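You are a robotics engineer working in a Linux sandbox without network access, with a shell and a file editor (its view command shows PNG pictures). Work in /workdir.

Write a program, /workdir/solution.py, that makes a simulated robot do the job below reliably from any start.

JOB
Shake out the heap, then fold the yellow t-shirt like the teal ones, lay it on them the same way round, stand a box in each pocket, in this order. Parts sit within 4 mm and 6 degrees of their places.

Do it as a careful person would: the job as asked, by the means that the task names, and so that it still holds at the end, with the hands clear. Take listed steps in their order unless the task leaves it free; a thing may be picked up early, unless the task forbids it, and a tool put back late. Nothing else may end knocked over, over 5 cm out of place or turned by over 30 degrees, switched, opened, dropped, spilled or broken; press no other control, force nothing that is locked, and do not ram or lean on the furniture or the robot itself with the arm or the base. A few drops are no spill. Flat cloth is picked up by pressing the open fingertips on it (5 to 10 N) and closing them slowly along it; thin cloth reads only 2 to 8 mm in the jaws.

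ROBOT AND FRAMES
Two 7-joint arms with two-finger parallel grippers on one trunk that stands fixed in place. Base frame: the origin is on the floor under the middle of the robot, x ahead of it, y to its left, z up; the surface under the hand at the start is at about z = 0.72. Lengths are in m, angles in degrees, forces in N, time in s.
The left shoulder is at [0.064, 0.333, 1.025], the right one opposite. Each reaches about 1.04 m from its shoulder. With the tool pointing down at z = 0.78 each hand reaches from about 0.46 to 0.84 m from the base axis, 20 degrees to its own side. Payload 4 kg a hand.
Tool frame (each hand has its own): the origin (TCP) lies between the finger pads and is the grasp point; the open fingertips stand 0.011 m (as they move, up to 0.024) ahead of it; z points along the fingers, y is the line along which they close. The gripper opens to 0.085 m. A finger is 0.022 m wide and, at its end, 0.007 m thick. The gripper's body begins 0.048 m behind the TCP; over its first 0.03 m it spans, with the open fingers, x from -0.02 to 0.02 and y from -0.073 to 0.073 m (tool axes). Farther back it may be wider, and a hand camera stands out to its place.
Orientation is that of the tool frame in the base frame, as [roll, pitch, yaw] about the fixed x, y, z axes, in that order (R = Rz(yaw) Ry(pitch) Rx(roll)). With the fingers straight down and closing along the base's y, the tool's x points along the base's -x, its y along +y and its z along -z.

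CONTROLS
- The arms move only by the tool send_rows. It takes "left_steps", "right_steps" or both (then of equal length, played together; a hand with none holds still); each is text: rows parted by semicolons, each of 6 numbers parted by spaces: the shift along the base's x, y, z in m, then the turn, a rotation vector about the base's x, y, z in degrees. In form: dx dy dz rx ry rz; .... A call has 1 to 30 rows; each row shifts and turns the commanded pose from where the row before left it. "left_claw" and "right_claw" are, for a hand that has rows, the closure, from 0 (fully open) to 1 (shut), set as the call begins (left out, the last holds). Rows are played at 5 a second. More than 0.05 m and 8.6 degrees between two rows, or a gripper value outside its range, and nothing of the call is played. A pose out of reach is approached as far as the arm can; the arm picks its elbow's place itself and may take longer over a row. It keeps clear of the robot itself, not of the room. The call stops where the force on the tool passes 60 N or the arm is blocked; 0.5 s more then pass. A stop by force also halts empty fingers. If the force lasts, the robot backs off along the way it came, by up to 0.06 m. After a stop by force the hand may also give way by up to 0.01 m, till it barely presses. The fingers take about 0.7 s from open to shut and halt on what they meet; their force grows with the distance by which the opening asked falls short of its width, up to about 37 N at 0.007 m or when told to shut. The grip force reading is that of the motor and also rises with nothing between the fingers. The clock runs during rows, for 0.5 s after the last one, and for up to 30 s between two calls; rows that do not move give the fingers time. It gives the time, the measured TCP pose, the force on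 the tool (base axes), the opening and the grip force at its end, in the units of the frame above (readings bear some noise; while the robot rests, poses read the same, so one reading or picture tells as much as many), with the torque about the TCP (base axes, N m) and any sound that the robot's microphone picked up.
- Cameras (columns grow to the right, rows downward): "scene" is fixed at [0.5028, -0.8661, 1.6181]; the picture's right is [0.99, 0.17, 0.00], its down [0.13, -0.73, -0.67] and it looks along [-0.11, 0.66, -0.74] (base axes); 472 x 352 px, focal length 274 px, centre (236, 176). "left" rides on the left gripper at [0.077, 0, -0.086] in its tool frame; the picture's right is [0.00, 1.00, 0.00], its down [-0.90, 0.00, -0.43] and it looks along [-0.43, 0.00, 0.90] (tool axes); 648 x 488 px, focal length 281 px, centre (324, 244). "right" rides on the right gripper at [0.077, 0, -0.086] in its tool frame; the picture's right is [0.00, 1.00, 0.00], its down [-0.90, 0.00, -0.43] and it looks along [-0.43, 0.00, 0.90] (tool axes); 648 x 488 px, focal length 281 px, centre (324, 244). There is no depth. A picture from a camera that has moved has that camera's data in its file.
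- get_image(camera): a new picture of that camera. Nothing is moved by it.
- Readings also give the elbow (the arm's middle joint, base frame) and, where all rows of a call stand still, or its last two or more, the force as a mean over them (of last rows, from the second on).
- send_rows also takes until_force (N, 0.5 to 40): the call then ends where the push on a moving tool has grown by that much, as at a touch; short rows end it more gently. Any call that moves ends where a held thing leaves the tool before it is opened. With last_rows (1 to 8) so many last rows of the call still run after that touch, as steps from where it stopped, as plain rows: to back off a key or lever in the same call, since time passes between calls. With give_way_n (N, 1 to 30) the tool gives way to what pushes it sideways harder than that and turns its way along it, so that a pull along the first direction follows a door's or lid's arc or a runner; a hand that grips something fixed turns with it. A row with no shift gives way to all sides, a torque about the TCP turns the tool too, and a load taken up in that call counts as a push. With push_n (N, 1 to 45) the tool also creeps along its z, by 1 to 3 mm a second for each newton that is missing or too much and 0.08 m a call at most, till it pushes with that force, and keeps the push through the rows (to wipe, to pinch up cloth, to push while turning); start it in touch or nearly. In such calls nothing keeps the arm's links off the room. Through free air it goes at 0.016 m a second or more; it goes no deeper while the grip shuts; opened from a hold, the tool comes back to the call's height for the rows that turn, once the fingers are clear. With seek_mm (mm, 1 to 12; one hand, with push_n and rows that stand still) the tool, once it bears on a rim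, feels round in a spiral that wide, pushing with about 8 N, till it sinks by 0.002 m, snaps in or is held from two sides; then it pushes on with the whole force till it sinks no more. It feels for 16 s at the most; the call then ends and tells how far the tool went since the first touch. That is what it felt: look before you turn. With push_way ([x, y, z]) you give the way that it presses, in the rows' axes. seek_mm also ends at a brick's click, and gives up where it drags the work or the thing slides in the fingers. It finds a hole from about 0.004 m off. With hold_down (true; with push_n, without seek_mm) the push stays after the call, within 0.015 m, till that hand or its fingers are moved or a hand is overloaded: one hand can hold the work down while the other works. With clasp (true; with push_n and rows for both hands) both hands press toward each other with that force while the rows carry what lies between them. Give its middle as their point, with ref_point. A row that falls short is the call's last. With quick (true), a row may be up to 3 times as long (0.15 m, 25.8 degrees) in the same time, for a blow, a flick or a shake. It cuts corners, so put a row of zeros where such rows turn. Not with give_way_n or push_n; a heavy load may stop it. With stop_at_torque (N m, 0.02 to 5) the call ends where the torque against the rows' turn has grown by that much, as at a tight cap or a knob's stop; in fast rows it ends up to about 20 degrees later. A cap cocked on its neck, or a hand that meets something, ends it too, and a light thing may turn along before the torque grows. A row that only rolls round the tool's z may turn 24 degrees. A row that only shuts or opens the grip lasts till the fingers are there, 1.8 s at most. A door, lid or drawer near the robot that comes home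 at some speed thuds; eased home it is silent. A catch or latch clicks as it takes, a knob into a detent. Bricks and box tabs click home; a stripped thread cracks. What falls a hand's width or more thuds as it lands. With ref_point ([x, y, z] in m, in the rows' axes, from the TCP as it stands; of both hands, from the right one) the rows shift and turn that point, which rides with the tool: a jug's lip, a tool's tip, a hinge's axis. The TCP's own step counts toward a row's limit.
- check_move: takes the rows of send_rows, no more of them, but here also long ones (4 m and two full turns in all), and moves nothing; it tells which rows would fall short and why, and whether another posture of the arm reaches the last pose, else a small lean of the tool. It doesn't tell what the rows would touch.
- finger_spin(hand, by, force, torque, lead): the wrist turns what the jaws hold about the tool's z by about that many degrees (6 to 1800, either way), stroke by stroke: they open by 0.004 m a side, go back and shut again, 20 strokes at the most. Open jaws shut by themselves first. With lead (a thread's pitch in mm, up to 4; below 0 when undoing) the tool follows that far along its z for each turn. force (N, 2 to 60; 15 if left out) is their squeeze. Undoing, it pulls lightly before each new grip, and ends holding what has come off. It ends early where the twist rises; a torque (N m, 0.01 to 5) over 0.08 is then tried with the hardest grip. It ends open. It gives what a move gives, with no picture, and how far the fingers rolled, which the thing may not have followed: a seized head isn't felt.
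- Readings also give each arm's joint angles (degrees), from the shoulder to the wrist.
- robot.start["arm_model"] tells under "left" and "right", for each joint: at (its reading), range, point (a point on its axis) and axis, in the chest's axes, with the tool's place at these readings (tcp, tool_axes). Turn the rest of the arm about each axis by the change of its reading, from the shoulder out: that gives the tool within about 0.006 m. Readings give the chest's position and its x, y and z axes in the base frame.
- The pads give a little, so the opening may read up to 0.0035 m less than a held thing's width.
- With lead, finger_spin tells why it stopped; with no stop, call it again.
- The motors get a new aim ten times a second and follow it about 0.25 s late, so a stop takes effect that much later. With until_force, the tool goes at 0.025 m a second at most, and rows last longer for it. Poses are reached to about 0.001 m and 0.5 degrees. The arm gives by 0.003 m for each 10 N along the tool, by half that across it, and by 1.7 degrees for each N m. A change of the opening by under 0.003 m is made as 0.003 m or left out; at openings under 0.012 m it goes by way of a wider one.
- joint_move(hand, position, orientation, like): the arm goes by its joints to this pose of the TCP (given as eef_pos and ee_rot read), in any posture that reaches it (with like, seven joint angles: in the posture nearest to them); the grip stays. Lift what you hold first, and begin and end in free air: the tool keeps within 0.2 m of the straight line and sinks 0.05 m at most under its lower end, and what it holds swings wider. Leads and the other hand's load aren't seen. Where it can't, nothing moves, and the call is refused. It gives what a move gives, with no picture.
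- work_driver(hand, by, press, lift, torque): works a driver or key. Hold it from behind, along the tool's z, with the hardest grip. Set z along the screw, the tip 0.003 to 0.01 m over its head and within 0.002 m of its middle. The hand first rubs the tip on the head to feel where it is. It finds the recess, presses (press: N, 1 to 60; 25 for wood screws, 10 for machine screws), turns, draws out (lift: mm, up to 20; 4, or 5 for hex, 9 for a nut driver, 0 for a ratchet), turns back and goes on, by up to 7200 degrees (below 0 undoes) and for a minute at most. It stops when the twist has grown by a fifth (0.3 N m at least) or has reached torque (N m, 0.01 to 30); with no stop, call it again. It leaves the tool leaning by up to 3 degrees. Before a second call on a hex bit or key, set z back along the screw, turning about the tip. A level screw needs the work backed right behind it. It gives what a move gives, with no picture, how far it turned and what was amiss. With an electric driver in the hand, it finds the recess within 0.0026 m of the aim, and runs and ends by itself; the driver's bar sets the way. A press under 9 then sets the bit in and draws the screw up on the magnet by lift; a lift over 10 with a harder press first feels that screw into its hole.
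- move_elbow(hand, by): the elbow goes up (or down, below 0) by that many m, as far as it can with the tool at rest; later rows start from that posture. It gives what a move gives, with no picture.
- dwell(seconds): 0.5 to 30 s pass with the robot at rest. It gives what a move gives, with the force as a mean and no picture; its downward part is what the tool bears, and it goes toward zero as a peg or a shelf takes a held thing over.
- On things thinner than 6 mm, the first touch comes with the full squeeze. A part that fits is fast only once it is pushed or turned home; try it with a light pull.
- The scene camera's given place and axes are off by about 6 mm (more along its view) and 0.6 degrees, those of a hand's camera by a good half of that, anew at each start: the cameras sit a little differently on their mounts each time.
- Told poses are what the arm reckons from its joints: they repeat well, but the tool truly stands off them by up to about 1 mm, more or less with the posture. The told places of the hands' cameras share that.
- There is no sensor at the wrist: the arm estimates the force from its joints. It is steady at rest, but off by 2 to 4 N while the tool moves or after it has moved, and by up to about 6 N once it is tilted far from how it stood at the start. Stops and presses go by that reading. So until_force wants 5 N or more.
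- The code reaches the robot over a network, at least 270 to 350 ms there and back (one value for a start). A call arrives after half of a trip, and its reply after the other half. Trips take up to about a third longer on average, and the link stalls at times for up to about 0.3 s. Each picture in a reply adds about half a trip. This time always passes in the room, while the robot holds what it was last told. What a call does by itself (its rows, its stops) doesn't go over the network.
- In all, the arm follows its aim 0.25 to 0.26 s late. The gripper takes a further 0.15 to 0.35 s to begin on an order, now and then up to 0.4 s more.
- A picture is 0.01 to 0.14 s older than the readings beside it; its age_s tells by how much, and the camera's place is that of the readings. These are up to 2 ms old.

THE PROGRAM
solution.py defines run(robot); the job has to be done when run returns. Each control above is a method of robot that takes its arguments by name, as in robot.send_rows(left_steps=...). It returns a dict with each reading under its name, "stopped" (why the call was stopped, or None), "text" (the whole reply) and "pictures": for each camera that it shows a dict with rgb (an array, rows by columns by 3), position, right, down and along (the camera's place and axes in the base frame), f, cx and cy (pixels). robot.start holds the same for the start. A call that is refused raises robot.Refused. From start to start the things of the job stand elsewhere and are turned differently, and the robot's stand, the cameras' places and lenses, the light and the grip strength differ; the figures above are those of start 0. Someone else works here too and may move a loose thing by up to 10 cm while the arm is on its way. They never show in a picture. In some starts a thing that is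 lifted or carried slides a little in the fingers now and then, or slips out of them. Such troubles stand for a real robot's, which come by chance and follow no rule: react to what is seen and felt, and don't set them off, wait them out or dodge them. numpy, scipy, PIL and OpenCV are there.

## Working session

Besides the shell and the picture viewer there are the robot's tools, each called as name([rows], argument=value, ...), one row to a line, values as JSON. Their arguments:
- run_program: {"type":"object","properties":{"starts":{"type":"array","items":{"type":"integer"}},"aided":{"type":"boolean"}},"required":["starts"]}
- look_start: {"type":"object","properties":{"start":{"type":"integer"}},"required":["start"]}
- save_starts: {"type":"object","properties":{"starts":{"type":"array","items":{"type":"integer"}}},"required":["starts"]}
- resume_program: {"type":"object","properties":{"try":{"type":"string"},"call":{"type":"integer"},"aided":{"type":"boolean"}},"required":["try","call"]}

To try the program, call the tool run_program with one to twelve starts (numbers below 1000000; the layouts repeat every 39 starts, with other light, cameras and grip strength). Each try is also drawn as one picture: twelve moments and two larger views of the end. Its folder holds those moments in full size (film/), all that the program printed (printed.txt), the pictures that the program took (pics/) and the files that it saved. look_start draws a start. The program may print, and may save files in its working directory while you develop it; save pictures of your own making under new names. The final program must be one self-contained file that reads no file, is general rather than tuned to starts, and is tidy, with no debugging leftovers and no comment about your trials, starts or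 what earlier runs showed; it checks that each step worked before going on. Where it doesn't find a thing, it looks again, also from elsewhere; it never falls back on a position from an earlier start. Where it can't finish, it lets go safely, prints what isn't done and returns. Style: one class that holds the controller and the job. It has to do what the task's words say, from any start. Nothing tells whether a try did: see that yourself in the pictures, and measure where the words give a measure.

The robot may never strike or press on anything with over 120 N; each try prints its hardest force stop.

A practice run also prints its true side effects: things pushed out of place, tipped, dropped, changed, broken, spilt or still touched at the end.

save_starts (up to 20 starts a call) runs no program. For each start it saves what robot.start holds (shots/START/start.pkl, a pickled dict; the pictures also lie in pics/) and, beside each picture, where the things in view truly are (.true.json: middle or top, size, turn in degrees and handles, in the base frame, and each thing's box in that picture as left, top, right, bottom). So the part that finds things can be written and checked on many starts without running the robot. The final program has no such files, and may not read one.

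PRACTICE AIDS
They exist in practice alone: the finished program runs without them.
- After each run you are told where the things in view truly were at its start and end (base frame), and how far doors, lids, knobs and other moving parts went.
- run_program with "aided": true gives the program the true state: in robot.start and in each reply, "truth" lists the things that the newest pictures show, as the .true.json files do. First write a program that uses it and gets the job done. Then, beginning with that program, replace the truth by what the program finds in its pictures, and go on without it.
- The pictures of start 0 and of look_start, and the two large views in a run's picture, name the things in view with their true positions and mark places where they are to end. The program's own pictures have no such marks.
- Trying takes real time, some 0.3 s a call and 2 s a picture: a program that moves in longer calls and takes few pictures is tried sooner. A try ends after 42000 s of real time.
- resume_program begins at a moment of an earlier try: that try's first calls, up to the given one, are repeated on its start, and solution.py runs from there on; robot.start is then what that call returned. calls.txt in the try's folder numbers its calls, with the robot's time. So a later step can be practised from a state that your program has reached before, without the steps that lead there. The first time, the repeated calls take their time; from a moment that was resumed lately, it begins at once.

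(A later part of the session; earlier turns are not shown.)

```bash
cd /workdir/dev; cat src/b_cloth.py
```

```text
    # ------------------------------------------------------------------ looking about

    def look(self, target, offset, yaw=180, hand="right"):
        """A picture of the target by a hand's camera, from about that offset and at about that yaw.
        No two looks are from quite the same place, so that glare never hides a thing for long."""
        offset = offset + np.r_[self.chance.uniform(-0.02, 0.02, 2), 0]
        grids = np.meshgrid(np.arange(30, 331, 15.0), np.arange(-45, 46, 5.0), np.arange(-60, 46, 5.0), [0, 0.04, 0.08, 0.14])
        *angles, drawn = (g.ravel() for g in grids)
        angles = np.transpose(angles)
        axes = self.frame(angles)
        camera = target + offset + drawn[:, None] * self.unit(self.at(SHOULDER[hand] + 0.45 * X - target, 0) + 1e-6)
        ray = ((target - camera)[:, None] @ axes)[:, 0]
        down, across = np.degrees(np.arctan2(ray[:, :2], ray[:, 2:])).T
        tcp = camera - axes @ CAMERA
        cost = (10 * self.strain(hand, tcp, axes) + abs(down + 8) + 0.4 * abs(across) + 300 * drawn
                + 0.15 * abs(angles[:, 0] - yaw) + 0.2 * np.hypot(angles[:, 1], angles[:, 2])
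                + 0.3 * self.rearing(hand, tcp, axes) + self.crowding(hand, tcp, axes, self.pose(OTHER[hand])))
        self.stand({hand: np.c_[tcp, angles][np.argmin(cost)]})
        return self.picture(hand)

    def find_pile(self, near, distance):
        """Finds the teal pile's middle, and the way that its collars point, away from the print."""
        for shift in (0 * X, 0.12 * X, -0.1 * X, 0.22 * Y, -0.22 * Y):
            self.stand({"right": self.view_pose("right", near + shift, distance, 6)})
            pile = self.patch(self.picture("right"), self.is_teal, self.at(near, PILE_TOP - 0.008), half=0.7, least=0.02)
            if pile and pile.whole:
                badge = pile.points[pile.colour[:, 0] > pile.colour[:, 1]]
                pile = self.rectangle(pile, pile.centre - badge.mean(0) if len(badge) > 30 else X)
                self.pile, self.collar = self.at(pile.origin, PILE_TOP), pile.up
                self.note(f"pile {self.pile.round(3)} {self.azimuth(pile.up):.1f} {pile.length:.3f} {pile.width:.3f}")
                return
        raise self.Failed("the teal pile is not to be seen")

    def survey(self):
        """Finds the pile, and from it the clear table on its left where the shirt is worked."""
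        ahead = np.array([0.54, SHOULDER["right"][1], TABLE])
        self.swing_to("left", self.view_pose("left", ahead * [1, -1, 1], 0.6))
        self.swing_to("right", self.view_pose("right", ahead, 0.6, 6))
        self.find_pile(ahead, 0.6)
        front = self.pile[0] - 0.255
        self.near = float(np.clip(0.31, front + 0.005, front + 0.04))
        self.area = np.array([self.near + 0.22, np.clip(0.2, self.pile[1] + 0.41, self.pile[1] + 0.45), TABLE])

    def parked(self, hand):
        if hand == "right":
            return self.view_pose(hand, self.pile, 0.42, 6)
        place = np.array([0.42, self.area[1] + 0.42, 1.05])
        return self.plan(hand, [(place, -Z)], self.azimuth(place - SHOULDER[hand]) + 90)[0]

    def make_way(self):
        """Takes the right arm to where the left one can reach over the tray."""
        self.stand({"right": self.view_pose("right", self.pile - [0.06, 0.32, 0], 0.42, 6)})

    def see_shirt(self, level=0.003):
        """The shirt from above, with its edges taken to lie at that level over the table.
        Looks where it should be, then round about, and centres it."""
        spots = [self.area + shift for shift in (0 * X, 0.15 * X + 0.25 * Y, -0.1 * X + 0.25 * Y, -0.45 * Y)]
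        for _ in range(7):
            spot = spots.pop(0)
            hand = "left" if spot[1] > self.pile[1] + 0.2 else "right"
            self.stand({hand: self.view_pose(hand, spot, 0.58), OTHER[hand]: self.parked(OTHER[hand])})
            shirt = self.patch(self.picture(hand), self.is_yellow, spot + level * Z, half=0.7)
            if shirt and shirt.whole and np.linalg.norm(shirt.centre - spot) < 0.16:
                return shirt
            if shirt:
                spots.insert(0, self.at(shirt.centre, TABLE))
            if not spots:
                break
        raise self.Failed("the yellow shirt is not to be seen")

    # ------------------------------------------------------------------ handling cloth

    def pinch(self, plans, inward, opening=0.035, level=TABLE):
        """Presses the open fingertips on the cloth at each plan's first pose and shuts them.
        Over the tray, where the cloth may lie at any height, the hand feels its way down."""
        hands = list(plans)
        for attempt in range(3):
            poses, openings = {}, dict.fromkeys(hands, opening)
            for h in hands:
                poses[h] = plans[h][0] + np.r_[0.006 * attempt * inward[h], 0, 0, 0]
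                poses[h][2] = level + 0.0015 - 0.0008 * attempt + self.finger_drop(self.frame(poses[h][3:]), opening)
            if attempt:
                self.jaws(openings)
            if min(abs(pose[1] - self.pile[1]) for pose in poses.values()) < 0.14:
                self.go({h: [self.raised(poses[h], 0.11)] for h in hands}, openings)
                self.move({h: [poses[h]] for h in hands}, step=0.005, until_force=7)
            else:
                above = {h: np.clip((self.pose(h) - poses[h])[2], 0.02, 0.08) for h in hands}
                self.go({h: [self.raised(poses[h], z) for z in (above[h], 0.01, 0.003, 0)] for h in hands}, openings)
            self.note("press")
            self.jaws(dict.fromkeys(hands, 0))
            self.move({h: [self.shifted(h, 0.012 * Z)] for h in hands}, rest=1)
            self.note("pinched")
            hands = [h for h in hands if not self.holds(h)]
            if not hands:
                return
        raise self.Failed("the fingers did not catch the cloth")

    def holds(self, hand):
        return 0.0011 < self.gap(hand) < 0.028

    def carry(self, ways, **options):
        self.go(ways, **options)
        if not all(self.holds(h) for h in ways):
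            raise self.Failed("the cloth slipped from the fingers")

    def release(self, strokes, rise=0.004, clear=0.12):
        """Opens, strokes each edge down the given way, and rises."""
        self.jaws(dict.fromkeys(strokes, 0.03))
        self.go({h: [self.eased(h, stroke + z * Z) for z in (rise, clear / 2, clear)] for h, stroke in strokes.items()},
                step=0.03)

    def shake(self, hands):
        """Flicks what hangs from the hands up and down, and lets it come to rest."""
        rows = np.outer([1, 0, -1, 0] * 2 + [0] * 3, FLICK)
        if self.send(dict.fromkeys(hands, rows), quick=True) or not all(self.holds(h) for h in hands):
            raise self.Failed("the cloth slipped from the fingers")

    def stretch(self):
        """Draws the hands apart till the cloth between them is taut."""
        self.move({h: [self.shifted(h, 0.03 * SIDE[h] * Y)] for h in HANDS}, step=0.005, until_force=5)
        self.note("stretch")
        self.carry({h: [self.shifted(h, -0.003 * SIDE[h] * Y)] for h in HANDS})

    def hang_and_drag(self, tip):
        """Lifts the shirt by one tip with the left hand, shakes it, and draws it out leftward along the table."""
        grasp = self.at(tip.place + 0.022 * tip.inward, TABLE)
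        line = [(-0.23, 1.23), (-0.20, 1.15), (0.15, 0.80), (0.225, TABLE + 0.015)]
        points = [(grasp, -Z), (self.at(0.75 * grasp + 0.25 * self.area, 1.05), -Z), (self.at(self.area - 0.04 * X, 1.33), -Z)]
        points += [(self.at(self.area + y * Y, z), -Z) for y, z in line]
        plan = self.plan("left", points, self.azimuth(tip.inward) + 90, slack=45)
        if grasp[1] < self.pile[1] + 0.2:
            self.make_way()
        self.pinch({"left": plan}, {"left": tip.inward})
        self.carry({"left": [plan[1], plan[2] - FLICK]})
        self.shake(["left"])
        self.shaken = True
        self.carry({"left": plan[3:]}, step=0.04)
        self.release({"left": 0.01 * Y})

    def hang(self, grasps, height):
        """Lifts the shirt by two (place, inward) grasps at the table's near side, stretches it and shakes it."""
        grasps = dict(zip(HANDS, sorted(grasps, key=lambda grasp: -grasp[0][1])))
        left, right = (grasps[h][0] for h in HANDS)
        span = np.linalg.norm(left - right) - 0.01
        turn = np.clip(90 - self.azimuth(left - right), -60, 60)
        line = [((left + right)[0] / 4 + self.near / 2, 0.65 * height), (self.near - 0.02 + FLICK[0], height + FLICK[2])]
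        plans = {}
        for h in HANDS:
            points = [(np.array([x, self.area[1] + SIDE[h] * span / 2, TABLE + z]), -Z, turn) for x, z in line]
            plans[h] = self.plan(h, [(self.at(grasps[h][0], TABLE), -Z)] + points, -turn, slack=30, camera=SIDE[h] * Y)
        self.pinch(plans, {h: grasps[h][1] for h in HANDS})
        self.carry({h: [plans[h][1], plans[h][2] - FLICK] for h in HANDS})
        self.stretch()
        self.shake(HANDS)
        self.note("hanging")

    def lay(self, line, step=0.04):
        """Takes both hands along a line of (x from the near side, height over the table)."""
        self.carry({h: [self.fit(h, np.array([self.near + x, self.fingertips(h)[1], TABLE + z]), -Z, self.pose(h)[3])[0]
                        for x, z in line] for h in HANDS}, step=step)

    # ------------------------------------------------------------------ shaking out

    def best_tip(self, shirt, hem, face_up):
        """The tip to lift the shirt by: the wearer's left sleeve if that can be told. Else, of the first heap,
        a far corner that sticks out, and later a near one, which has hung lowest and so is a single layer."""
        def merit(tip):
            beyond_reach = 0.01 * max(self.fit("left", self.at(tip.place, TABLE), -Z, 180)[1] - 45, 0)
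            if hem:
                return tip.place @ (0.4 * hem.up + (-hem.across if face_up else hem.across)) - beyond_reach
            sharp = 0.0004 * (80 - max(tip.angle, 80))
            if self.shaken:
                return sharp - tip.place[0] + self.chance.uniform(0, 0.05) - beyond_reach
            return sharp + np.linalg.norm(tip.place - shirt.centre) + 0.12 * tip.place[0]

        return max(self.tips(shirt), key=merit)

    def tips(self, shirt):
        sharp = self.corners(shirt)
        return sharp if len(sharp) > 1 else self.corners(shirt, bluntest=179)

    def lay_by_ends(self, shirt, way):
        """Hangs the shirt by its outermost tip one way and by the tip opposite that, which should be the
        sleeves, and lays it down away from the robot. The hands back up as they land, so that the collar,
        which hangs over, comes to lie outward."""
        tips = self.tips(shirt)
        first = max(tips, key=lambda t: t.place @ way)
        second = max(tips, key=lambda t: np.linalg.norm(t.place - first.place) - 0.27 * way[1] * t.place[0])
        self.hang([(t.place + 0.02 * t.inward, t.inward) for t in (first, second)], 0.40)
        self.lay([(-0.06, 0.33), (0.17, 0.11), (0.24, 0.09)])
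        self.lay([(0.24, 0.085), (0.235, 0.06), (0.205, 0.012), (0.25, 0.012)], step=0.025)
        self.release(dict.fromkeys(HANDS, 0 * X))

    def lay_by_hem(self, hem):
        """Hangs the shirt by the hem's corners, so that any tuck falls out, and lays it down toward the robot."""
        inward = [self.unit(self.unit(hem.origin - end) + hem.up) for end in hem.ends]
        self.hang([(end + 0.026 * way, way) for end, way in zip(hem.ends, inward)], 0.47)
        self.lay([(0.37, 0.47), (0.4, 0.42), (0.1, 0.06), (0.035, 0.012)])
        self.release(dict.fromkeys(HANDS, -0.025 * X))

    def draw_by_shoulders(self, shirt, neck):
        """Draws the shoulders away from the hem, low over the table, till no pleat is left."""
        body = shirt.points[shirt.points[:, 0] < shirt.points[:, 0].min() + 0.15]
        x = max(body[:, 0].min(), self.near - 0.01) + BODY_LENGTH - 0.031
        plans, inward = {}, {}
        for h, i in zip(HANDS, (len(neck.line) - 33, 32)):
            inward[h] = np.cross(Z, self.unit(neck.line[i + 8] - neck.line[i - 8]))
            grasp = self.at(neck.line[i] + 0.016 * inward[h], TABLE)
            goal = np.array([x, body[:, 1].mean() + 0.113 * SIDE[h], TABLE])
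            points = [(grasp, -Z), (0.7 * grasp + 0.3 * goal + 0.035 * Z, -Z), (0.1 * grasp + 0.9 * goal + 0.025 * Z, -Z),
                      (goal + 0.012 * Z, self.slant(-X, 15))]
            plans[h] = self.plan(h, points, 0, slack=30, camera=SIDE[h] * Y)
        self.pinch(plans, inward)
        self.carry({h: plans[h][1:] for h in HANDS}, step=0.025)
        self.note("drawn")
        self.release(dict.fromkeys(HANDS, 0.025 * X))

    def flat_frame(self, shirt, hem, neck):
        """The shirt's frame if its body lies open and square from the hem to the collar, else None."""
        up = self.unit(neck.origin - hem.origin) if neck else hem.up
        frame = SimpleNamespace(origin=hem.origin, up=up, across=np.cross(Z, up))
        lack = max(BODY_LENGTH + np.interp(abs(u), *NECK_LINE.T) - self.end(shirt, frame, 1, u, 0.005)
                   for u in np.linspace(-0.12, 0.12, 9))
        self.note(f"flat lack={lack:.3f} bent={up @ hem.across:.3f}")
        square = hem.missing < 0.02 and hem.skew < 0.1 and abs(up @ hem.across) < 0.07
        return frame if square and lack < 0.018 and self.body_cover(shirt, hem) > 0.94 else None

    def shake_out(self):
        """Works the shirt till it lies flat on its face, collar away. Returns it, and its frame."""
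        done = ["", ""]
        for _ in range(self.v.get("turns", 24)):
            shirt = self.see_shirt()
            hem = self.find_hem(shirt)
            neck = self.find_neck(shirt) if hem else None
            is_open = hem and self.body_cover(shirt, hem) > 0.88
            face_up = is_open and self.print_share(shirt, hem, 0.15, 0.35) > 0.02
            promising = self.shaken and hem and hem.up[0] > 0.8 and not face_up
            self.note(f"state {done[2:]} area={shirt.area:.3f} up={face_up} " + (f"neck={neck.rough:.4f} " if neck else "") + (f"miss={hem.missing:.3f} skew={hem.skew:.2f} cover={self.body_cover(shirt, hem):.3f} reach={self.local(shirt.outline, hem)[0].min():.3f} {self.local(shirt.outline, hem)[0].max():.3f}" if hem else ""))
            try:
                if promising and is_open and (frame := self.flat_frame(shirt, hem, neck)):
                    return shirt, frame
                if promising and neck and done[-1] == "ends" and self.v["shoulders"]:
                    done.append("shoulders")
                    self.draw_by_shoulders(shirt, neck)
                elif promising and done[-2:] != ["hem", "hem"]:
                    done.append("hem")
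                    self.lay_by_hem(hem)
                elif done[-1] == "drag" or done[-2:] == ["drag", "ends"] and not hem and shirt.area > 0.06:
                    done.append("ends")
                    self.lay_by_ends(shirt, Y if done[-2] == "drag" else -X)
                else:
                    done.append("drag")
                    self.hang_and_drag(self.best_tip(shirt, hem, face_up))
            except self.Failed as trouble:
                print(trouble)
                self.let_go()
                done.append("failed")
        raise self.Failed("the shirt would not lie flat")

    def let_go(self):
        """Lowers whatever cloth is still held onto the clear table, opens and rises."""
        holding = [h for h in HANDS if self.holds(h)]
        empty = [h for h in HANDS if h not in holding]
        if empty:
            self.move({h: [self.eased(h, 0.05 * Z), self.parked(h)] for h in empty})
        if holding:
            middle = np.mean([self.fingertips(h) for h in holding], axis=0)
            if middle[2] > TABLE + 0.08:
                shift = self.at(self.area - middle, 0)
                self.move({h: [self.eased(h, shift), self.eased(h, shift + (TABLE + 0.08 - middle[2]) * Z)]
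                           for h in holding})
            self.jaws(dict.fromkeys(holding, 0.04))
            self.move({h: [self.eased(h, 0.12 * Z)] for h in holding})

    # ------------------------------------------------------------------ folding

    def arc(self, grasp, landing, height, lean, side_lean=0 * X):
        """Fingertip points that turn a flap over from grasp to landing."""
        back = self.unit(self.at(grasp - landing, 0))
        points = []
        for share in np.linspace(0, 1, 9):
            place = grasp + (landing - grasp) * (1 - np.cos(np.pi * share)) / 2 + height * np.sin(np.pi * share) * Z
            points.append((place, self.unit(self.slant(back, lean * share) + side_lean)))
        return points

    def edge(self, shirt, frame, side, v, band=0.012):
        """How far the outline reaches to one side at the height v."""
        us, vs = self.local(shirt.outline, frame)
        there = abs(vs - v) < band
        if not there.any():
            raise self.Failed("the shirt is not where it was")
        return (side * us[there]).max()

    def end(self, shirt, frame, sign, u, band=0.012):
        """The height v to which the outline reaches toward the collar (sign 1) or the other way (-1), at u."""
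        return sign * self.edge(shirt, SimpleNamespace(origin=frame.origin, up=frame.across, across=frame.up), sign, u, band)

    def middle(self, shirt, frame, v):
        return (self.edge(shirt, frame, 1, v) - self.edge(shirt, frame, -1, v)) / 2

    def profile(self, shirt, frame):
        us, vs = self.local(shirt.outline, frame)
        ticks = np.arange(vs.min() + 0.02, vs.max() - 0.01, 0.045)
        self.note(f"v {vs.min():.3f} {vs.max():.3f} u+ {[int(1000 * self.edge(shirt, frame, 1, v)) for v in ticks]} u- {[int(1000 * self.edge(shirt, frame, -1, v)) for v in ticks]}")

    def fold_side(self, shirt, frame, side):
        """Turns one side over by its hem corner and its sleeve. Returns the shirt as it then lies, and its
        frame taken anew from the crease."""
        outward = side * frame.across
        us, vs = self.local(shirt.outline, frame)
        sleeve = min(vs[np.argmax(side * us + 0.35 * vs - 9 * (vs < 0.22))] - 0.008, 0.35)
        arcs = []
        for v, line, lands in ((sleeve, FOLD_LINE + 0.002, 0.018 - 0.002 * side), (0.028, FOLD_LINE - 0.004, 0.012)):
            u = self.edge(shirt, frame, side, v, 0.004) - 0.014
            base = self.at(frame.origin + v * frame.up, TABLE)
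            arcs.append(self.arc(base + u * outward, base + (2 * line - u + 0.012) * outward + lands * Z,
                                 0.75 * (u - line), 45))
        far, near = HANDS[::side]
        plans = {}
        for h, points in ((far, arcs[0]), (near, arcs[1])) * 2:
            plans[h] = self.plan(h, points, self.azimuth(outward), 60, camera=X, flip=True, rivals=plans.get(OTHER[h]))
        self.go({far: [self.eased(far, 0.2 * Z, plans[far][0])] * 2,
                 near: [self.eased(near, shift, plans[near][0]) for shift in (0.07 * Z - 0.16 * outward, 0.02 * Z)]})
        self.pinch(plans, dict.fromkeys(HANDS, -outward))
        self.carry({h: plan[1:] for h, plan in plans.items()})
        self.release(dict.fromkeys(HANDS, -0.025 * outward), clear=0.05)
        self.go({far: [self.eased(far, 0.2 * (Z + side * Y))]})
        shirt = self.see_shirt(0.006)
        self.profile(shirt, frame)
        crease = self.fit_line(np.array([frame.origin + v * frame.up + self.edge(shirt, frame, side, v) * outward
                                         for v in np.arange(0.03, 0.38, 0.03)]))
        if crease.rough > 0.012 or abs((crease.middle - frame.origin) @ outward - FOLD_LINE) > 0.035:
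            raise self.Failed("the side did not fold straight")
        across = np.cross(Z, crease.way)
        frame = SimpleNamespace(origin=crease.middle - side * FOLD_LINE * across, up=crease.way, across=across)
        frame.origin += self.end(shirt, frame, -1, 0, 0.03) * frame.up
        return shirt, frame

    def fold_half(self, shirt, frame):
        """Turns the collar end over till it lies just beyond the hem. Returns how far the hem, which is
        then hidden, lies from the crease, and the folded shirt's frame."""
        opening, inset, beyond, low, stroke, rise, apart = self.v["half"]
        plans = {}
        for h in HANDS:
            u, hem_u = (self.middle(shirt, frame, v) + out * SIDE[h] for v, out in ((0.34, apart), (0.04, apart + 0.003)))
            grasp = frame.origin + u * frame.across + (self.end(shirt, frame, 1, u, 0.003) - inset) * frame.up
            landing = frame.origin + hem_u * frame.across + (inset + opening / 2 - beyond) * frame.up
            points = self.arc(self.at(grasp, TABLE), self.at(landing, TABLE + low), 0.125, 20, -0.12 * SIDE[h] * Y)
            plans[h] = self.plan(h, points, self.azimuth(frame.up), slack=45, camera=SIDE[h] * Y, flip=True)
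        self.pinch(plans, dict.fromkeys(HANDS, -frame.up), opening, level=TABLE + 0.001)
        self.carry({h: plan[1:] for h, plan in plans.items()})
        self.note("half")
        self.peek()
        self.release(dict.fromkeys(HANDS, -stroke * frame.up), rise=rise)
        for height in (0.014, 0.009, None):
            shirt = self.see_shirt(0.01)
            self.profile(shirt, frame)
            middle = self.middle(shirt, frame, 0.06)
            tips = [self.end(shirt, frame, -1, middle + u, 0.014) for u in (0.048, -0.048)]
            self.note(f"tips {np.round(tips, 3)}")
            if max(tips) < -0.009 or height is None:
                break
            self.smooth_collar(frame.origin + middle * frame.across, -frame.up, height)
        return self.end(shirt, frame, 1, 0, 0.06), self.packet(shirt, -frame.up)

    def smooth_collar(self, edge, outward, height):
        """Strokes a collar that has curled back out over the edge of the folded shirt."""
        hand = "left" if edge[1] > 0 else "right"
        line = ((-0.06, 0.08), (-0.06, 0.012), (-0.03, 0.003), (0.035, 0), (0.045, 0.08))
        points = [(self.at(edge + x * outward, TABLE + height + z), -Z) for x, z in line]
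        self.stand({OTHER[hand]: self.parked(OTHER[hand])})
        self.go({hand: self.plan(hand, points, self.azimuth(outward) + 90)}, {hand: 0.06}, step=0.025)

    def rectangle(self, patch, up):
        """The smallest rectangle round a patch, as a frame at its middle that points about the way of up."""
        middle, sizes, angle = cv2.minAreaRect(patch.outline[:, :2].astype(np.float32))
        quarters = round((self.azimuth(up) - angle) / 90)
        up = self.way(angle + 90 * quarters)
        return SimpleNamespace(origin=self.at(middle, patch.centre[2]), up=up, across=np.cross(Z, up),
                               length=sizes[quarters % 2], width=sizes[1 - quarters % 2], filled=patch.area / np.prod(sizes))

    def packet(self, shirt, up):
        """The frame of the folded shirt, which has to be square and of the pile's size, with its print on top."""
        packet = self.rectangle(shirt, up)
        self.note(f"packet {packet.origin.round(3)} {self.azimuth(packet.up):.0f} L={packet.length:.3f} W={packet.width:.3f} filled={packet.filled:.2f} print={self.print_share(shirt, packet, -0.1, 0):.3f}")
        if (abs(packet.length - FOLDED[0]) > 0.021 or abs(packet.width - FOLDED[1]) > 0.021 or packet.filled < 0.86
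                or self.print_share(shirt, packet, -0.1, 0) < 0.02):
            raise self.Failed("the shirt is not folded neatly")
        return packet

    # ------------------------------------------------------------------ laying the shirt on the pile

    def turn_round(self, packet):
        """Presses the open fingertips on the folded shirt and turns it on the table till it lies as the
        teal ones do, where both hands reach it well."""
        turn = self.wrap(self.azimuth(self.collar) - self.azimuth(packet.up))
        start = self.at(packet.origin, TABLE)
        end = np.array([self.near + 0.13, np.clip(0, self.pile[1] + 0.33, self.area[1]), TABLE])
        hand = "left" if start[1] > 0 else "right"
        options = []
        for way in (turn, turn - 360 * np.sign(turn)):
            for yaw in range(0, 360, 15):
                poses = [np.r_[start + (end - start) * share, yaw + way * share, 0, 0] for share in np.linspace(0, 1, 7)]
                poses = np.array([self.unwound(hand, pose) for pose in poses])
                roll = self.posture(hand, poses[:, :3], self.frame(poses[:, 3:]))[2]
                options.append((abs(way) + abs(roll).max() + 999 * (abs(np.diff(poses[:, 3])).max() > 90), poses))
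        poses = min(options, key=lambda option: option[0])[1]
        poses[:, 2] += self.finger_drop(self.frame(poses[0, 3:]), MAX_OPENING) + 0.005
        self.stand({OTHER[hand]: self.parked(OTHER[hand]), hand: self.raised(poses[0], 0.1)})
        self.go({hand: [self.raised(poses[0], 0.025), poses[0]]}, step=0.02)
        self.note(f"spin {self.now[hand + '_wrist_force']}")
        self.go({hand: poses[1:]})
        self.go({hand: [self.eased(hand, 0.12 * Z)]})

    def lay_on_pile(self, hem):
        """Lifts the folded shirt by both shoulders, all layers together, and lays it out over the pile
        from its crease. The hands back up as they land, so that the collar is not tucked under."""
        shirt = self.see_shirt(0.01)
        packet = self.packet(shirt, self.collar)
        self.find_pile(self.pile, 0.42)
        opening, inset, over, low, lean, extra, back = self.v["lay"]
        turn = self.wrap(self.azimuth(self.collar) - self.azimuth(packet.up))
        if abs(turn) > 30:
            raise self.Failed("the shirt did not turn round")
        crease = self.end(shirt, packet, -1, 0, 0.06)
        middle = self.middle(shirt, packet, 0.04)
        plans = {}
        for h in HANDS:
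            u, splay = 0.068 * SIDE[h], -0.12 * SIDE[h] * Y
            v = min(self.end(shirt, packet, 1, middle + u, 0.006), crease + hem + over) - inset - opening / 2
            hang = v - opening / 2 - crease
            grasp = self.at(packet.origin + (middle + u) * packet.across + v * packet.up, TABLE)
            foot = self.pile - packet.length / 2 * self.collar + u * np.cross(Z, self.collar)
            points = [(grasp, splay - Z), (grasp - 0.3 * hang * packet.up + 0.6 * hang * Z, splay - Z),
                      (self.at(grasp - 0.6 * hang * packet.up, PILE_TOP + hang + 0.06), splay - Z)]
            end = hang + extra
            for x, z, share in ((0, hang + 0.06, 0), (0, hang + 0.012, 0), (0.5 * hang, 0.78 * hang, 0.5),
                                (end - 0.012, 0.052, 1), (end - 0.012 - 0.2 * back, 0.028, 1),
                                (end - 0.006 - back, low, 1), (end, low, 1)):
                points.append((foot + x * self.collar + z * Z, splay + self.slant(self.collar, lean * share), turn))
            plans[h] = self.plan(h, points, self.azimuth(packet.up), slack=30, camera=SIDE[h] * Y)
        self.pinch(plans, dict.fromkeys(HANDS, -packet.up), opening=opening, level=TABLE + 0.002)
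        self.carry({h: plans[h][1:4] for h in HANDS}, step=0.035, rest=4)
        self.peek("scene")
        self.carry({h: plans[h][4:7] for h in HANDS}, step=0.025)
        self.peek()
        self.carry({h: plans[h][7:9] for h in HANDS}, step=0.015)
        self.peek()
        self.carry({h: plans[h][9:] for h in HANDS}, step=0.015)
        self.note("laid")
        self.peek()
        self.release(dict.fromkeys(HANDS, 0.02 * self.collar), rise=0.012)

    def lies_on_pile(self, tolerance):
        """Whether the shirt lies folded on the pile, edge over edge."""
        self.stand({"left": self.parked("left"), "right": self.parked("right")})
        shirt = self.patch(self.picture("right"), self.is_yellow, self.pile + 0.018 * Z, half=0.4)
        if shirt is None:
            return False
        us, vs = self.local(shirt.outline, SimpleNamespace(origin=self.pile, up=self.collar, across=np.cross(Z, self.collar)))
        off = np.array([vs.max(), -vs.min(), us.max(), -us.min()]) - np.repeat(FOLDED, 2) / 2
        packet = self.rectangle(shirt, self.collar)
        self.note(f"on pile {(off * 1e3).round()} turn {self.azimuth(packet.up):.0f} L={packet.length:.3f} W={packet.width:.3f} filled={packet.filled:.2f}")
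        self.show()
        return (abs(off).max() < tolerance and abs([packet.length, packet.width] - FOLDED).max() < tolerance + 0.003
                and packet.filled > 0.85 and packet.up @ self.collar > np.cos(np.radians(300 * tolerance)))

    def fold_and_lay(self):
        """Shakes the shirt out, folds it and lays it on the pile. Begins again if that comes out untidy."""
        for _ in range(self.v.get("rounds", 5)):
            shirt, frame = self.shake_out()
            try:
                self.profile(shirt, frame)
                for side in (1, -1):
                    shirt, frame = self.fold_side(shirt, frame, side)
                hem, packet = self.fold_half(shirt, frame)
                self.turn_round(packet)
                self.lay_on_pile(hem)
                if self.lies_on_pile(0.018):
                    return
                print("the shirt does not lie neatly on the pile")
            except self.Failed as trouble:
                print(trouble)
                self.let_go()
        raise self.Failed("the shirt could not be folded and laid neatly")

    def show(self):
        self.go({"left": [self.fit("left", self.pile + [0, 0.24, 0.06], self.slant(-Y, 63), 90)[0]]})
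        self.picture("left")
        self.go({"left": [self.parked("left")]})
```

```bash
cd /workdir/dev; cat src/c_see.py src/z_dev.py
```

```text
    # ------------------------------------------------------------------ measuring pockets and boxes

    @staticmethod
    def read(image, pixels):
        """A one-channel image's values at any array of pixels."""
        return ndimage.map_coordinates(image, [pixels[..., 1], pixels[..., 0]], order=1, mode="nearest")

    @staticmethod
    def in_view(picture, pixels, rows=CLEAR_ROWS):
        return (pixels.min(-1) > 2) & (pixels[..., 0] < 2 * picture.cx - 3) & (pixels[..., 1] < rows)

    def edge_pixels(self, picture, points, along, inside):
        """Where points on edges appear, and the ways across these edges, away from inside."""
        pixels = self.project(picture, points)
        normals = (self.project(picture, points + 0.001 * along) - pixels)[..., ::-1] * [1, -1]
        normals *= np.sign(((pixels - self.project(picture, inside)) * normals).sum(-1, keepdims=True))
        return pixels, normals / (np.linalg.norm(normals, axis=-1, keepdims=True) + 1e-9)

    def fit_edges(self, pictures, shade, model, spread, reaches):
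        """Changes a model, by about `spread` at most, till its edges lie where a shade of the pictures
        falls off. Returns the change, and the share of the edges that were found in their places."""
        change, share = np.zeros(len(spread)), 0.0
        for reach in reaches:
            steps, found = np.arange(-reach, reach + 0.1, 0.25), []
            for picture in pictures:
                pixels, normals, used = model(change, picture)
                values = self.read(getattr(picture, shade), pixels[:, None] + steps[:, None] * normals[:, None])
                fall = -4 * ndimage.gaussian_filter1d(values, 2, order=1, mode="nearest")
                peak = np.argmax(fall * (1 - 0.5 * (steps / reach) ** 2), axis=1)
                found.append((pixels + steps[peak, None] * normals, normals, used, used & (fall.max(1) > 0.02)))

            def misses(c):
                return np.concatenate([((model(c, picture)[0] - pixels) * normals).sum(1)[clear]
                                       for picture, (pixels, normals, _, clear) in zip(pictures, found)])

            change = least_squares(lambda c: np.r_[misses(c), 0.5 * c / spread], change, x_scale=spread,
                                   loss="cauchy", f_scale=reach / 3, max_nfev=15).x
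            share = (abs(misses(change)) < 1).sum() / max(sum(used.sum() for _, _, used, _ in found), 1)
        return change, share

    def pockets(self, block):
        """The middles of the pockets' floors. A block is x, y, z and yaw."""
        return block[:3] - POCKET_DEPTH * Z + POCKETS @ self.upright(block[3]).T

    @staticmethod
    def upright(yaw):
        return Rotation.from_euler("z", yaw, degrees=True).as_matrix()

    def rim_edges(self, picture, block):
        """The edges of the block's grey top. Beyond each lies a darker wall, or else a paler floor."""
        axes = self.upright(block[3])
        outward = np.repeat([X, -X, Y, -Y], 5, axis=0)
        along = np.cross(Z, outward)
        ring = outward / 2 + along * np.tile(np.linspace(-0.36, 0.36, 5), 4)[:, None]
        points = block[:3] + np.vstack([*(POCKETS[:, None] + ring * POCKET), BLOCK_MIDDLE + ring * BLOCK]) @ axes.T
        beyond = np.vstack([-outward] * len(POCKETS) + [outward]) @ axes.T
        wall = ((picture.position - points) * beyond).sum(1, keepdims=True) / (picture.position[2] - block[2])
        pixels, normals = self.edge_pixels(picture, points, np.cross(Z, beyond), points - 0.01 * beyond * np.sign(wall))
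        hidden = sum(self.read(picture.orange, pixels + step * normals) for step in (-4, 0, 4)) > 0
        return pixels, normals, self.in_view(picture, pixels) & ~hidden & (abs(wall[:, 0] - 0.035) > 0.045)

    def refit_block(self, pictures, block, spread, reaches):
        change, share = self.fit_edges(pictures, "brightness", lambda c, p: self.rim_edges(p, block + c),
                                       np.array([spread, spread, 0.0005, 300 * spread]), reaches)
        return block + change, share

    def find_block(self, picture, near, yaw):
        """The block's rough place: where its pockets are pale, or hold boxes, and all round them is dark."""
        points, colour = self.top_view(picture, self.at(near, POCKET_RIM), 0.25)
        pale = np.minimum(ndimage.uniform_filter(colour[..., 0], 4), 0.9)

        def beside(image, offset):
            return np.roll(image, -np.round(offset[:2] / 0.002).astype(int), (0, 1))

        options = []
        for turned in yaw + np.arange(-15, 16, 3.0):
            axes = self.upright(turned)
            hole = np.min([pale - (beside(pale, d) + beside(pale, -d)) / 2 for d in (axes * (POCKET / 2 + 0.009)).T[:2]], 0)
            score = np.sum([np.minimum(beside(hole, middle), 0.25) for middle in POCKETS @ axes.T], 0)
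            score = ndimage.uniform_filter(score, 5)
            options.append((score.max(), np.r_[points.reshape(-1, 3)[score.argmax()], turned]))
        score, block = max(options, key=lambda option: option[0])
        return block if score > 0.8 else None

    def box_edges(self, picture, centre, axes, rows=CLEAR_ROWS):
        """Points on the edges of a box, or of many, and which of them lie on its outline."""
        sides = np.array([np.roll([0, a, b], k) for k in range(3) for a in (1, -1) for b in (1, -1)]).repeat(5, 0)
        along = 1.0 - abs(sides)
        points = (sides / 2 + along * np.tile(np.linspace(-0.4, 0.4, 5), 12)[:, None]) * (BOX - 2 * BOX_ROUNDING)
        centre, turned = centre[..., None, :], np.swapaxes(axes, -1, -2)
        facing = ((picture.position - centre) @ axes * sides > BOX / 2).sum(-1)
        points = centre + points @ turned
        pixels, normals = self.edge_pixels(picture, points, along @ turned, centre)
        pixels += normals * BOX_ROUNDING * picture.f / ((points - picture.position) @ picture.along)[..., None]
        sunk = (points - self.block[:3]) @ self.upright(self.block[3]) - BLOCK_MIDDLE
        sunk = (abs(sunk) < BLOCK / 2)[..., :2].all(-1) & (sunk[..., 2] < 0.003)
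        return pixels, normals, (facing == 1) & ~sunk & self.in_view(picture, pixels, rows)

    def refit_box(self, pictures, box, spread, reaches=(6, 4, 2, 2), rows=CLEAR_ROWS):
        """The box moved onto its outline in the pictures; spread is in m and degrees, in its own axes."""
        def moved(change):
            return (box.centre + box.axes @ change[:3],
                    box.axes @ Rotation.from_rotvec(change[3:], degrees=True).as_matrix())

        change, share = self.fit_edges(pictures, "unprinted", lambda c, p: self.box_edges(p, *moved(c), rows),
                                       np.array(spread, float), reaches)
        centre, axes = moved(change)
        return SimpleNamespace(centre=centre, axes=axes, share=share)

    def resting(self, yaws, tilts=(90,)):
        """The axes of a box that stands, or is tipped onto its back or its side, at each yaw."""
        rests = Rotation.from_rotvec([0 * X] + [tilt * way for tilt in tilts for way in (X, Y)], degrees=True).as_matrix()
        return np.array([self.upright(yaw) @ rest for rest in rests for yaw in yaws])

    def find_box(self, pictures, foot):
        """The box whose outline fits the pictures best near a point on the surface, or None.
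        On the block it may hang in a pocket at any slant."""
        ticks = np.arange(-0.021, 0.022, 0.003)
        lifts, tilts = ((0, -0.012), (90, 25, -25, 55, -55)) if foot[2] == POCKET_RIM else ((0.002,), (90,))
        places = foot + np.stack(np.meshgrid(ticks, ticks, lifts), -1).reshape(-1, 3)
        masks = [ndimage.gaussian_filter(picture.orange, 1) for picture in pictures]
        guesses = []
        for axes in self.resting(range(0, 180, 12), tilts):
            centres, score = places + abs(axes[2]) @ BOX / 2 * Z, 0
            for picture, mask in zip(pictures, masks):
                pixels, normals, used = self.box_edges(picture, centres, axes)
                step = 2 * self.read(mask, pixels - 3 * normals) - self.read(mask, pixels + 3 * normals)
                score = score + (step * used).sum(1) / np.maximum(used.sum(1), 20)
            guesses.append((score.max(), SimpleNamespace(centre=centres[score.argmax()], axes=axes)))
        guesses.sort(key=lambda guess: -guess[0])
        box = max((self.refit_box(pictures, guess, [0.005] * 3 + [6] * 3) for _, guess in guesses[:5]),
                  key=lambda box: box.share)
        if self.top_sign(pictures, box) < (0 if box.axes[2, 2] < 0.7 else -0.5):
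            box.axes = box.axes * [1, -1, -1]
        return box if box.share > 0.5 else None

    def top_sign(self, pictures, box):
        """Above zero where the print is the right way up: the stack of wafers on a broad face
        narrows upward, and the barcode on a narrow face is at the bottom."""
        marks = {0: [(0, u, v) for u in (-0.005, 0, 0.005) for v in (-0.022, -0.019)],
                 1: [(u, 0, v) for u, v in ((-0.01, -0.007), (-0.01, -0.004), (0.01, -0.007), (0.01, -0.004),
                                            (-0.003, 0.012), (0.003, 0.012))]}
        signs = []
        for picture in pictures:
            view = self.unit(picture.position - box.centre) @ box.axes
            k = int(abs(view[1]) > abs(view[0]))
            face = np.array(marks[k]) + np.sign(view[k]) * BOX[k] / 2 * np.eye(3)[k]
            pale, plain = (self.read(picture.redness, self.project(picture, box.centre + face * flip @ box.axes.T)).mean()
                           for flip in ([1, 1, 1], [1, 1, -1]))
            signs.append((plain - pale) / (plain + pale + 0.1) * (abs(view[k]) > 0.3))
        return np.mean(signs)

    def orange(self, pictures, points):
        """Which points are orange in every picture that shows them, glare aside, and in half of them at least."""
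        shown, red, other = np.zeros((3,) + points.shape[:-1])
        for picture in pictures:
            pixels = self.project(picture, points)
            inside, orange = self.in_view(picture, pixels), self.read(picture.orange, pixels) > 0.5
            shown += inside
            red += inside & orange
            other += inside & ~orange & (self.read(picture.glare, pixels) < 0.5)
        return (shown > 1) & (2 * red >= shown) & (other == 0)

import time
_LOG=open('log.txt','w')
def print(*a):
    _LOG.write(' '.join(str(x) for x in a)+'\n'); _LOG.flush()
KEYS={(-0.047, 0.536): 0, (0.01, 0.445): 1, (0.2, 0.506): 2, (0.042, 0.401): 3, (0.012, 0.524): 4, (0.072, 0.533): 5, (-0.071, 0.522): 6, (-0.01, 0.455): 7, (0.005, 0.472): 8, (0.039, 0.489): 9, (0.009, 0.47): 10, (0.063, 0.451): 11, (0.074, 0.523): 12, (0.065, 0.47): 13, (-0.041, 0.434): 14, (0.039, 0.44): 15, (-0.017, 0.471): 16, (0.019, 0.491): 17, (-0.008, 0.472): 18, (0.05, 0.449): 19, (0.041, 0.488): 20, (-0.079, 0.208): 21, (-0.003, 0.499): 22, (0.087, 0.497): 23, (0.002, 0.47): 24, (0.026, 0.421): 25, (-0.032, 0.334): 26, (0.015, 0.464): 27, (0.08, 0.499): 28, (0.066, 0.458): 29, (-0.003, 0.545): 30, (-0.051, 0.468): 31, (0.115, 0.452): 32, (0.021, 0.519): 33, (0.071, 0.527): 34, (0.058, 0.494): 35, (0.021, 0.497): 36, (-0.029, 0.523): 37, (0.0, 0.448): 38}
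class Spy:
    def __init__(s,r): s.r=r; s.start=r.start; s.Refused=r.Refused; s.n=0; s.cloth=True; s.truth=r.start.get('truth')
    def __getattr__(s,k):
        def f(**a):
            s.n+=1; o=getattr(s.r,k)(**a)
            if k=='get_image':
                s.truth=o.get('truth'); T=[t for t in s.truth or [] if t['name'].startswith('yellow')]
                T and s.cloth and print('  #%d pic'%s.n,a['camera'],'open',T[0]['lies_open'],'top',T[0]['top_z'],'mid',T[0]['centre'],'size',np.linalg.norm(np.diff(np.array(T[0]['corners'])[:3,:2],axis=0),axis=1).round(3),'neck',T[0]['neck'],*([T[0]['corners']] if T[0]['top_z']>.78 and T[0]['lies_open']>.22 else []))
            else:
                odd=[q[:60] for q in o if 'out of reach' in q or 'short' in q]
                if odd or o['stopped'] and 'as was asked' not in o['stopped']: print('  #%d !!'%s.n,odd,(o['stopped'] or '')[:90],*[np.round(o[h+'_joint angles']).astype(int).tolist() for h in HANDS])
            return o
        return f
class Dev(Job):
    def fill_pockets(s): s.robot.cloth=False; Job.fill_pockets(s); s.robot.cloth=True
    def peek(s,c='left'): print('  #%d peek'%(s.robot.n+1)); s.robot.get_image(camera=c)
    def note(s,tag):
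        o=s.now; print('#%d t=%.0f'%(s.robot.n,o['time']),tag,*['| %s %s F%s gap %.4f j%s'%(h[0],np.round(s.pose(h)*[1e3,1e3,1e3,1,1,1]).astype(int).tolist(),np.round(o[h+'_wrist_force']).astype(int).tolist(),o[h+'_finger_gap'],np.round(o[h+'_joint angles'][2::2]+o[h+'_joint angles'][5:6]).astype(int).tolist()) for h in HANDS if o[h+'_finger_gap']<0.075])
    def held(s,prior,box,grasp):
        import pickle
        T=[t for t in s.robot.truth or [] if t['name']=='wafer cube box']; q=min(T,key=lambda q:np.linalg.norm(q['centre']-box.centre)) if T else None
        s.dump=getattr(s,'dump',[])+[dict(n=s.robot.n,prior=prior,box=box,grasp=SimpleNamespace(**vars(grasp)),pose=s.pose('right'),true=q,mount=s.mount['right'],block=s.block)]; pickle.dump(s.dump,open('held.pkl','wb'))
        R=s.frame(s.pose('right')[3:])
        s.note(f"held {((box.centre-prior.centre)@R*1e3).round(1)} {Rotation.from_matrix(R.T@box.axes@prior.axes.T@R).as_rotvec(degrees=True).round(0)} {box.share:.2f} "+(f"err {((box.centre-q['centre'])@R*1e3).round(1)} tilt {np.degrees(np.arccos(box.axes[2,2])):.0f}/{q['tilt']}" if q else ''))
    def report(s,box,cost,grasp,goal):
        T=[t for t in s.robot.truth or [] if t['name']=='wafer cube box']; e=''
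        if T: q=min(T,key=lambda q:np.linalg.norm(q['centre']-box.centre)); e='err %s yaw %d truetilt %d'%(((box.centre-q['centre'])*1e3).round(1),s.wrap(s.azimuth(box.axes[:,0])-q['yaw'],180),q['tilt'])
        print('box',box.centre.round(3),'tilt %d share %.2f'%(np.degrees(np.arccos(box.axes[2,2])),box.share),e,'cost %.0f'%cost,*([] if goal is None else [goal.pocket,round(grasp.width,3),*[np.round(s.as_pose(*s.tool_for(b,grasp))*[1e3,1e3,1e3,1,1,1]).astype(int).tolist() for b in (box,goal)]]))
def which(o): return min(KEYS.items(),key=lambda kv:abs(kv[0][0]-o['left_eef_pos'][1])+abs(kv[0][1]-o['right_eef_pos'][0]))[1]
def resumed(robot,tx,ty,**v):
    j=Dev(Spy(robot)); j.v=v; j.collar=X; j.pile=np.array([tx+0.052,ty+0.003,PILE_TOP]); front=j.pile[0]-0.255
    j.near=float(np.clip(0.31,front+0.005,front+0.04)); j.area=np.array([j.near+.22,np.clip(0.2,j.pile[1]+0.41,j.pile[1]+0.45),TABLE]); return j
```

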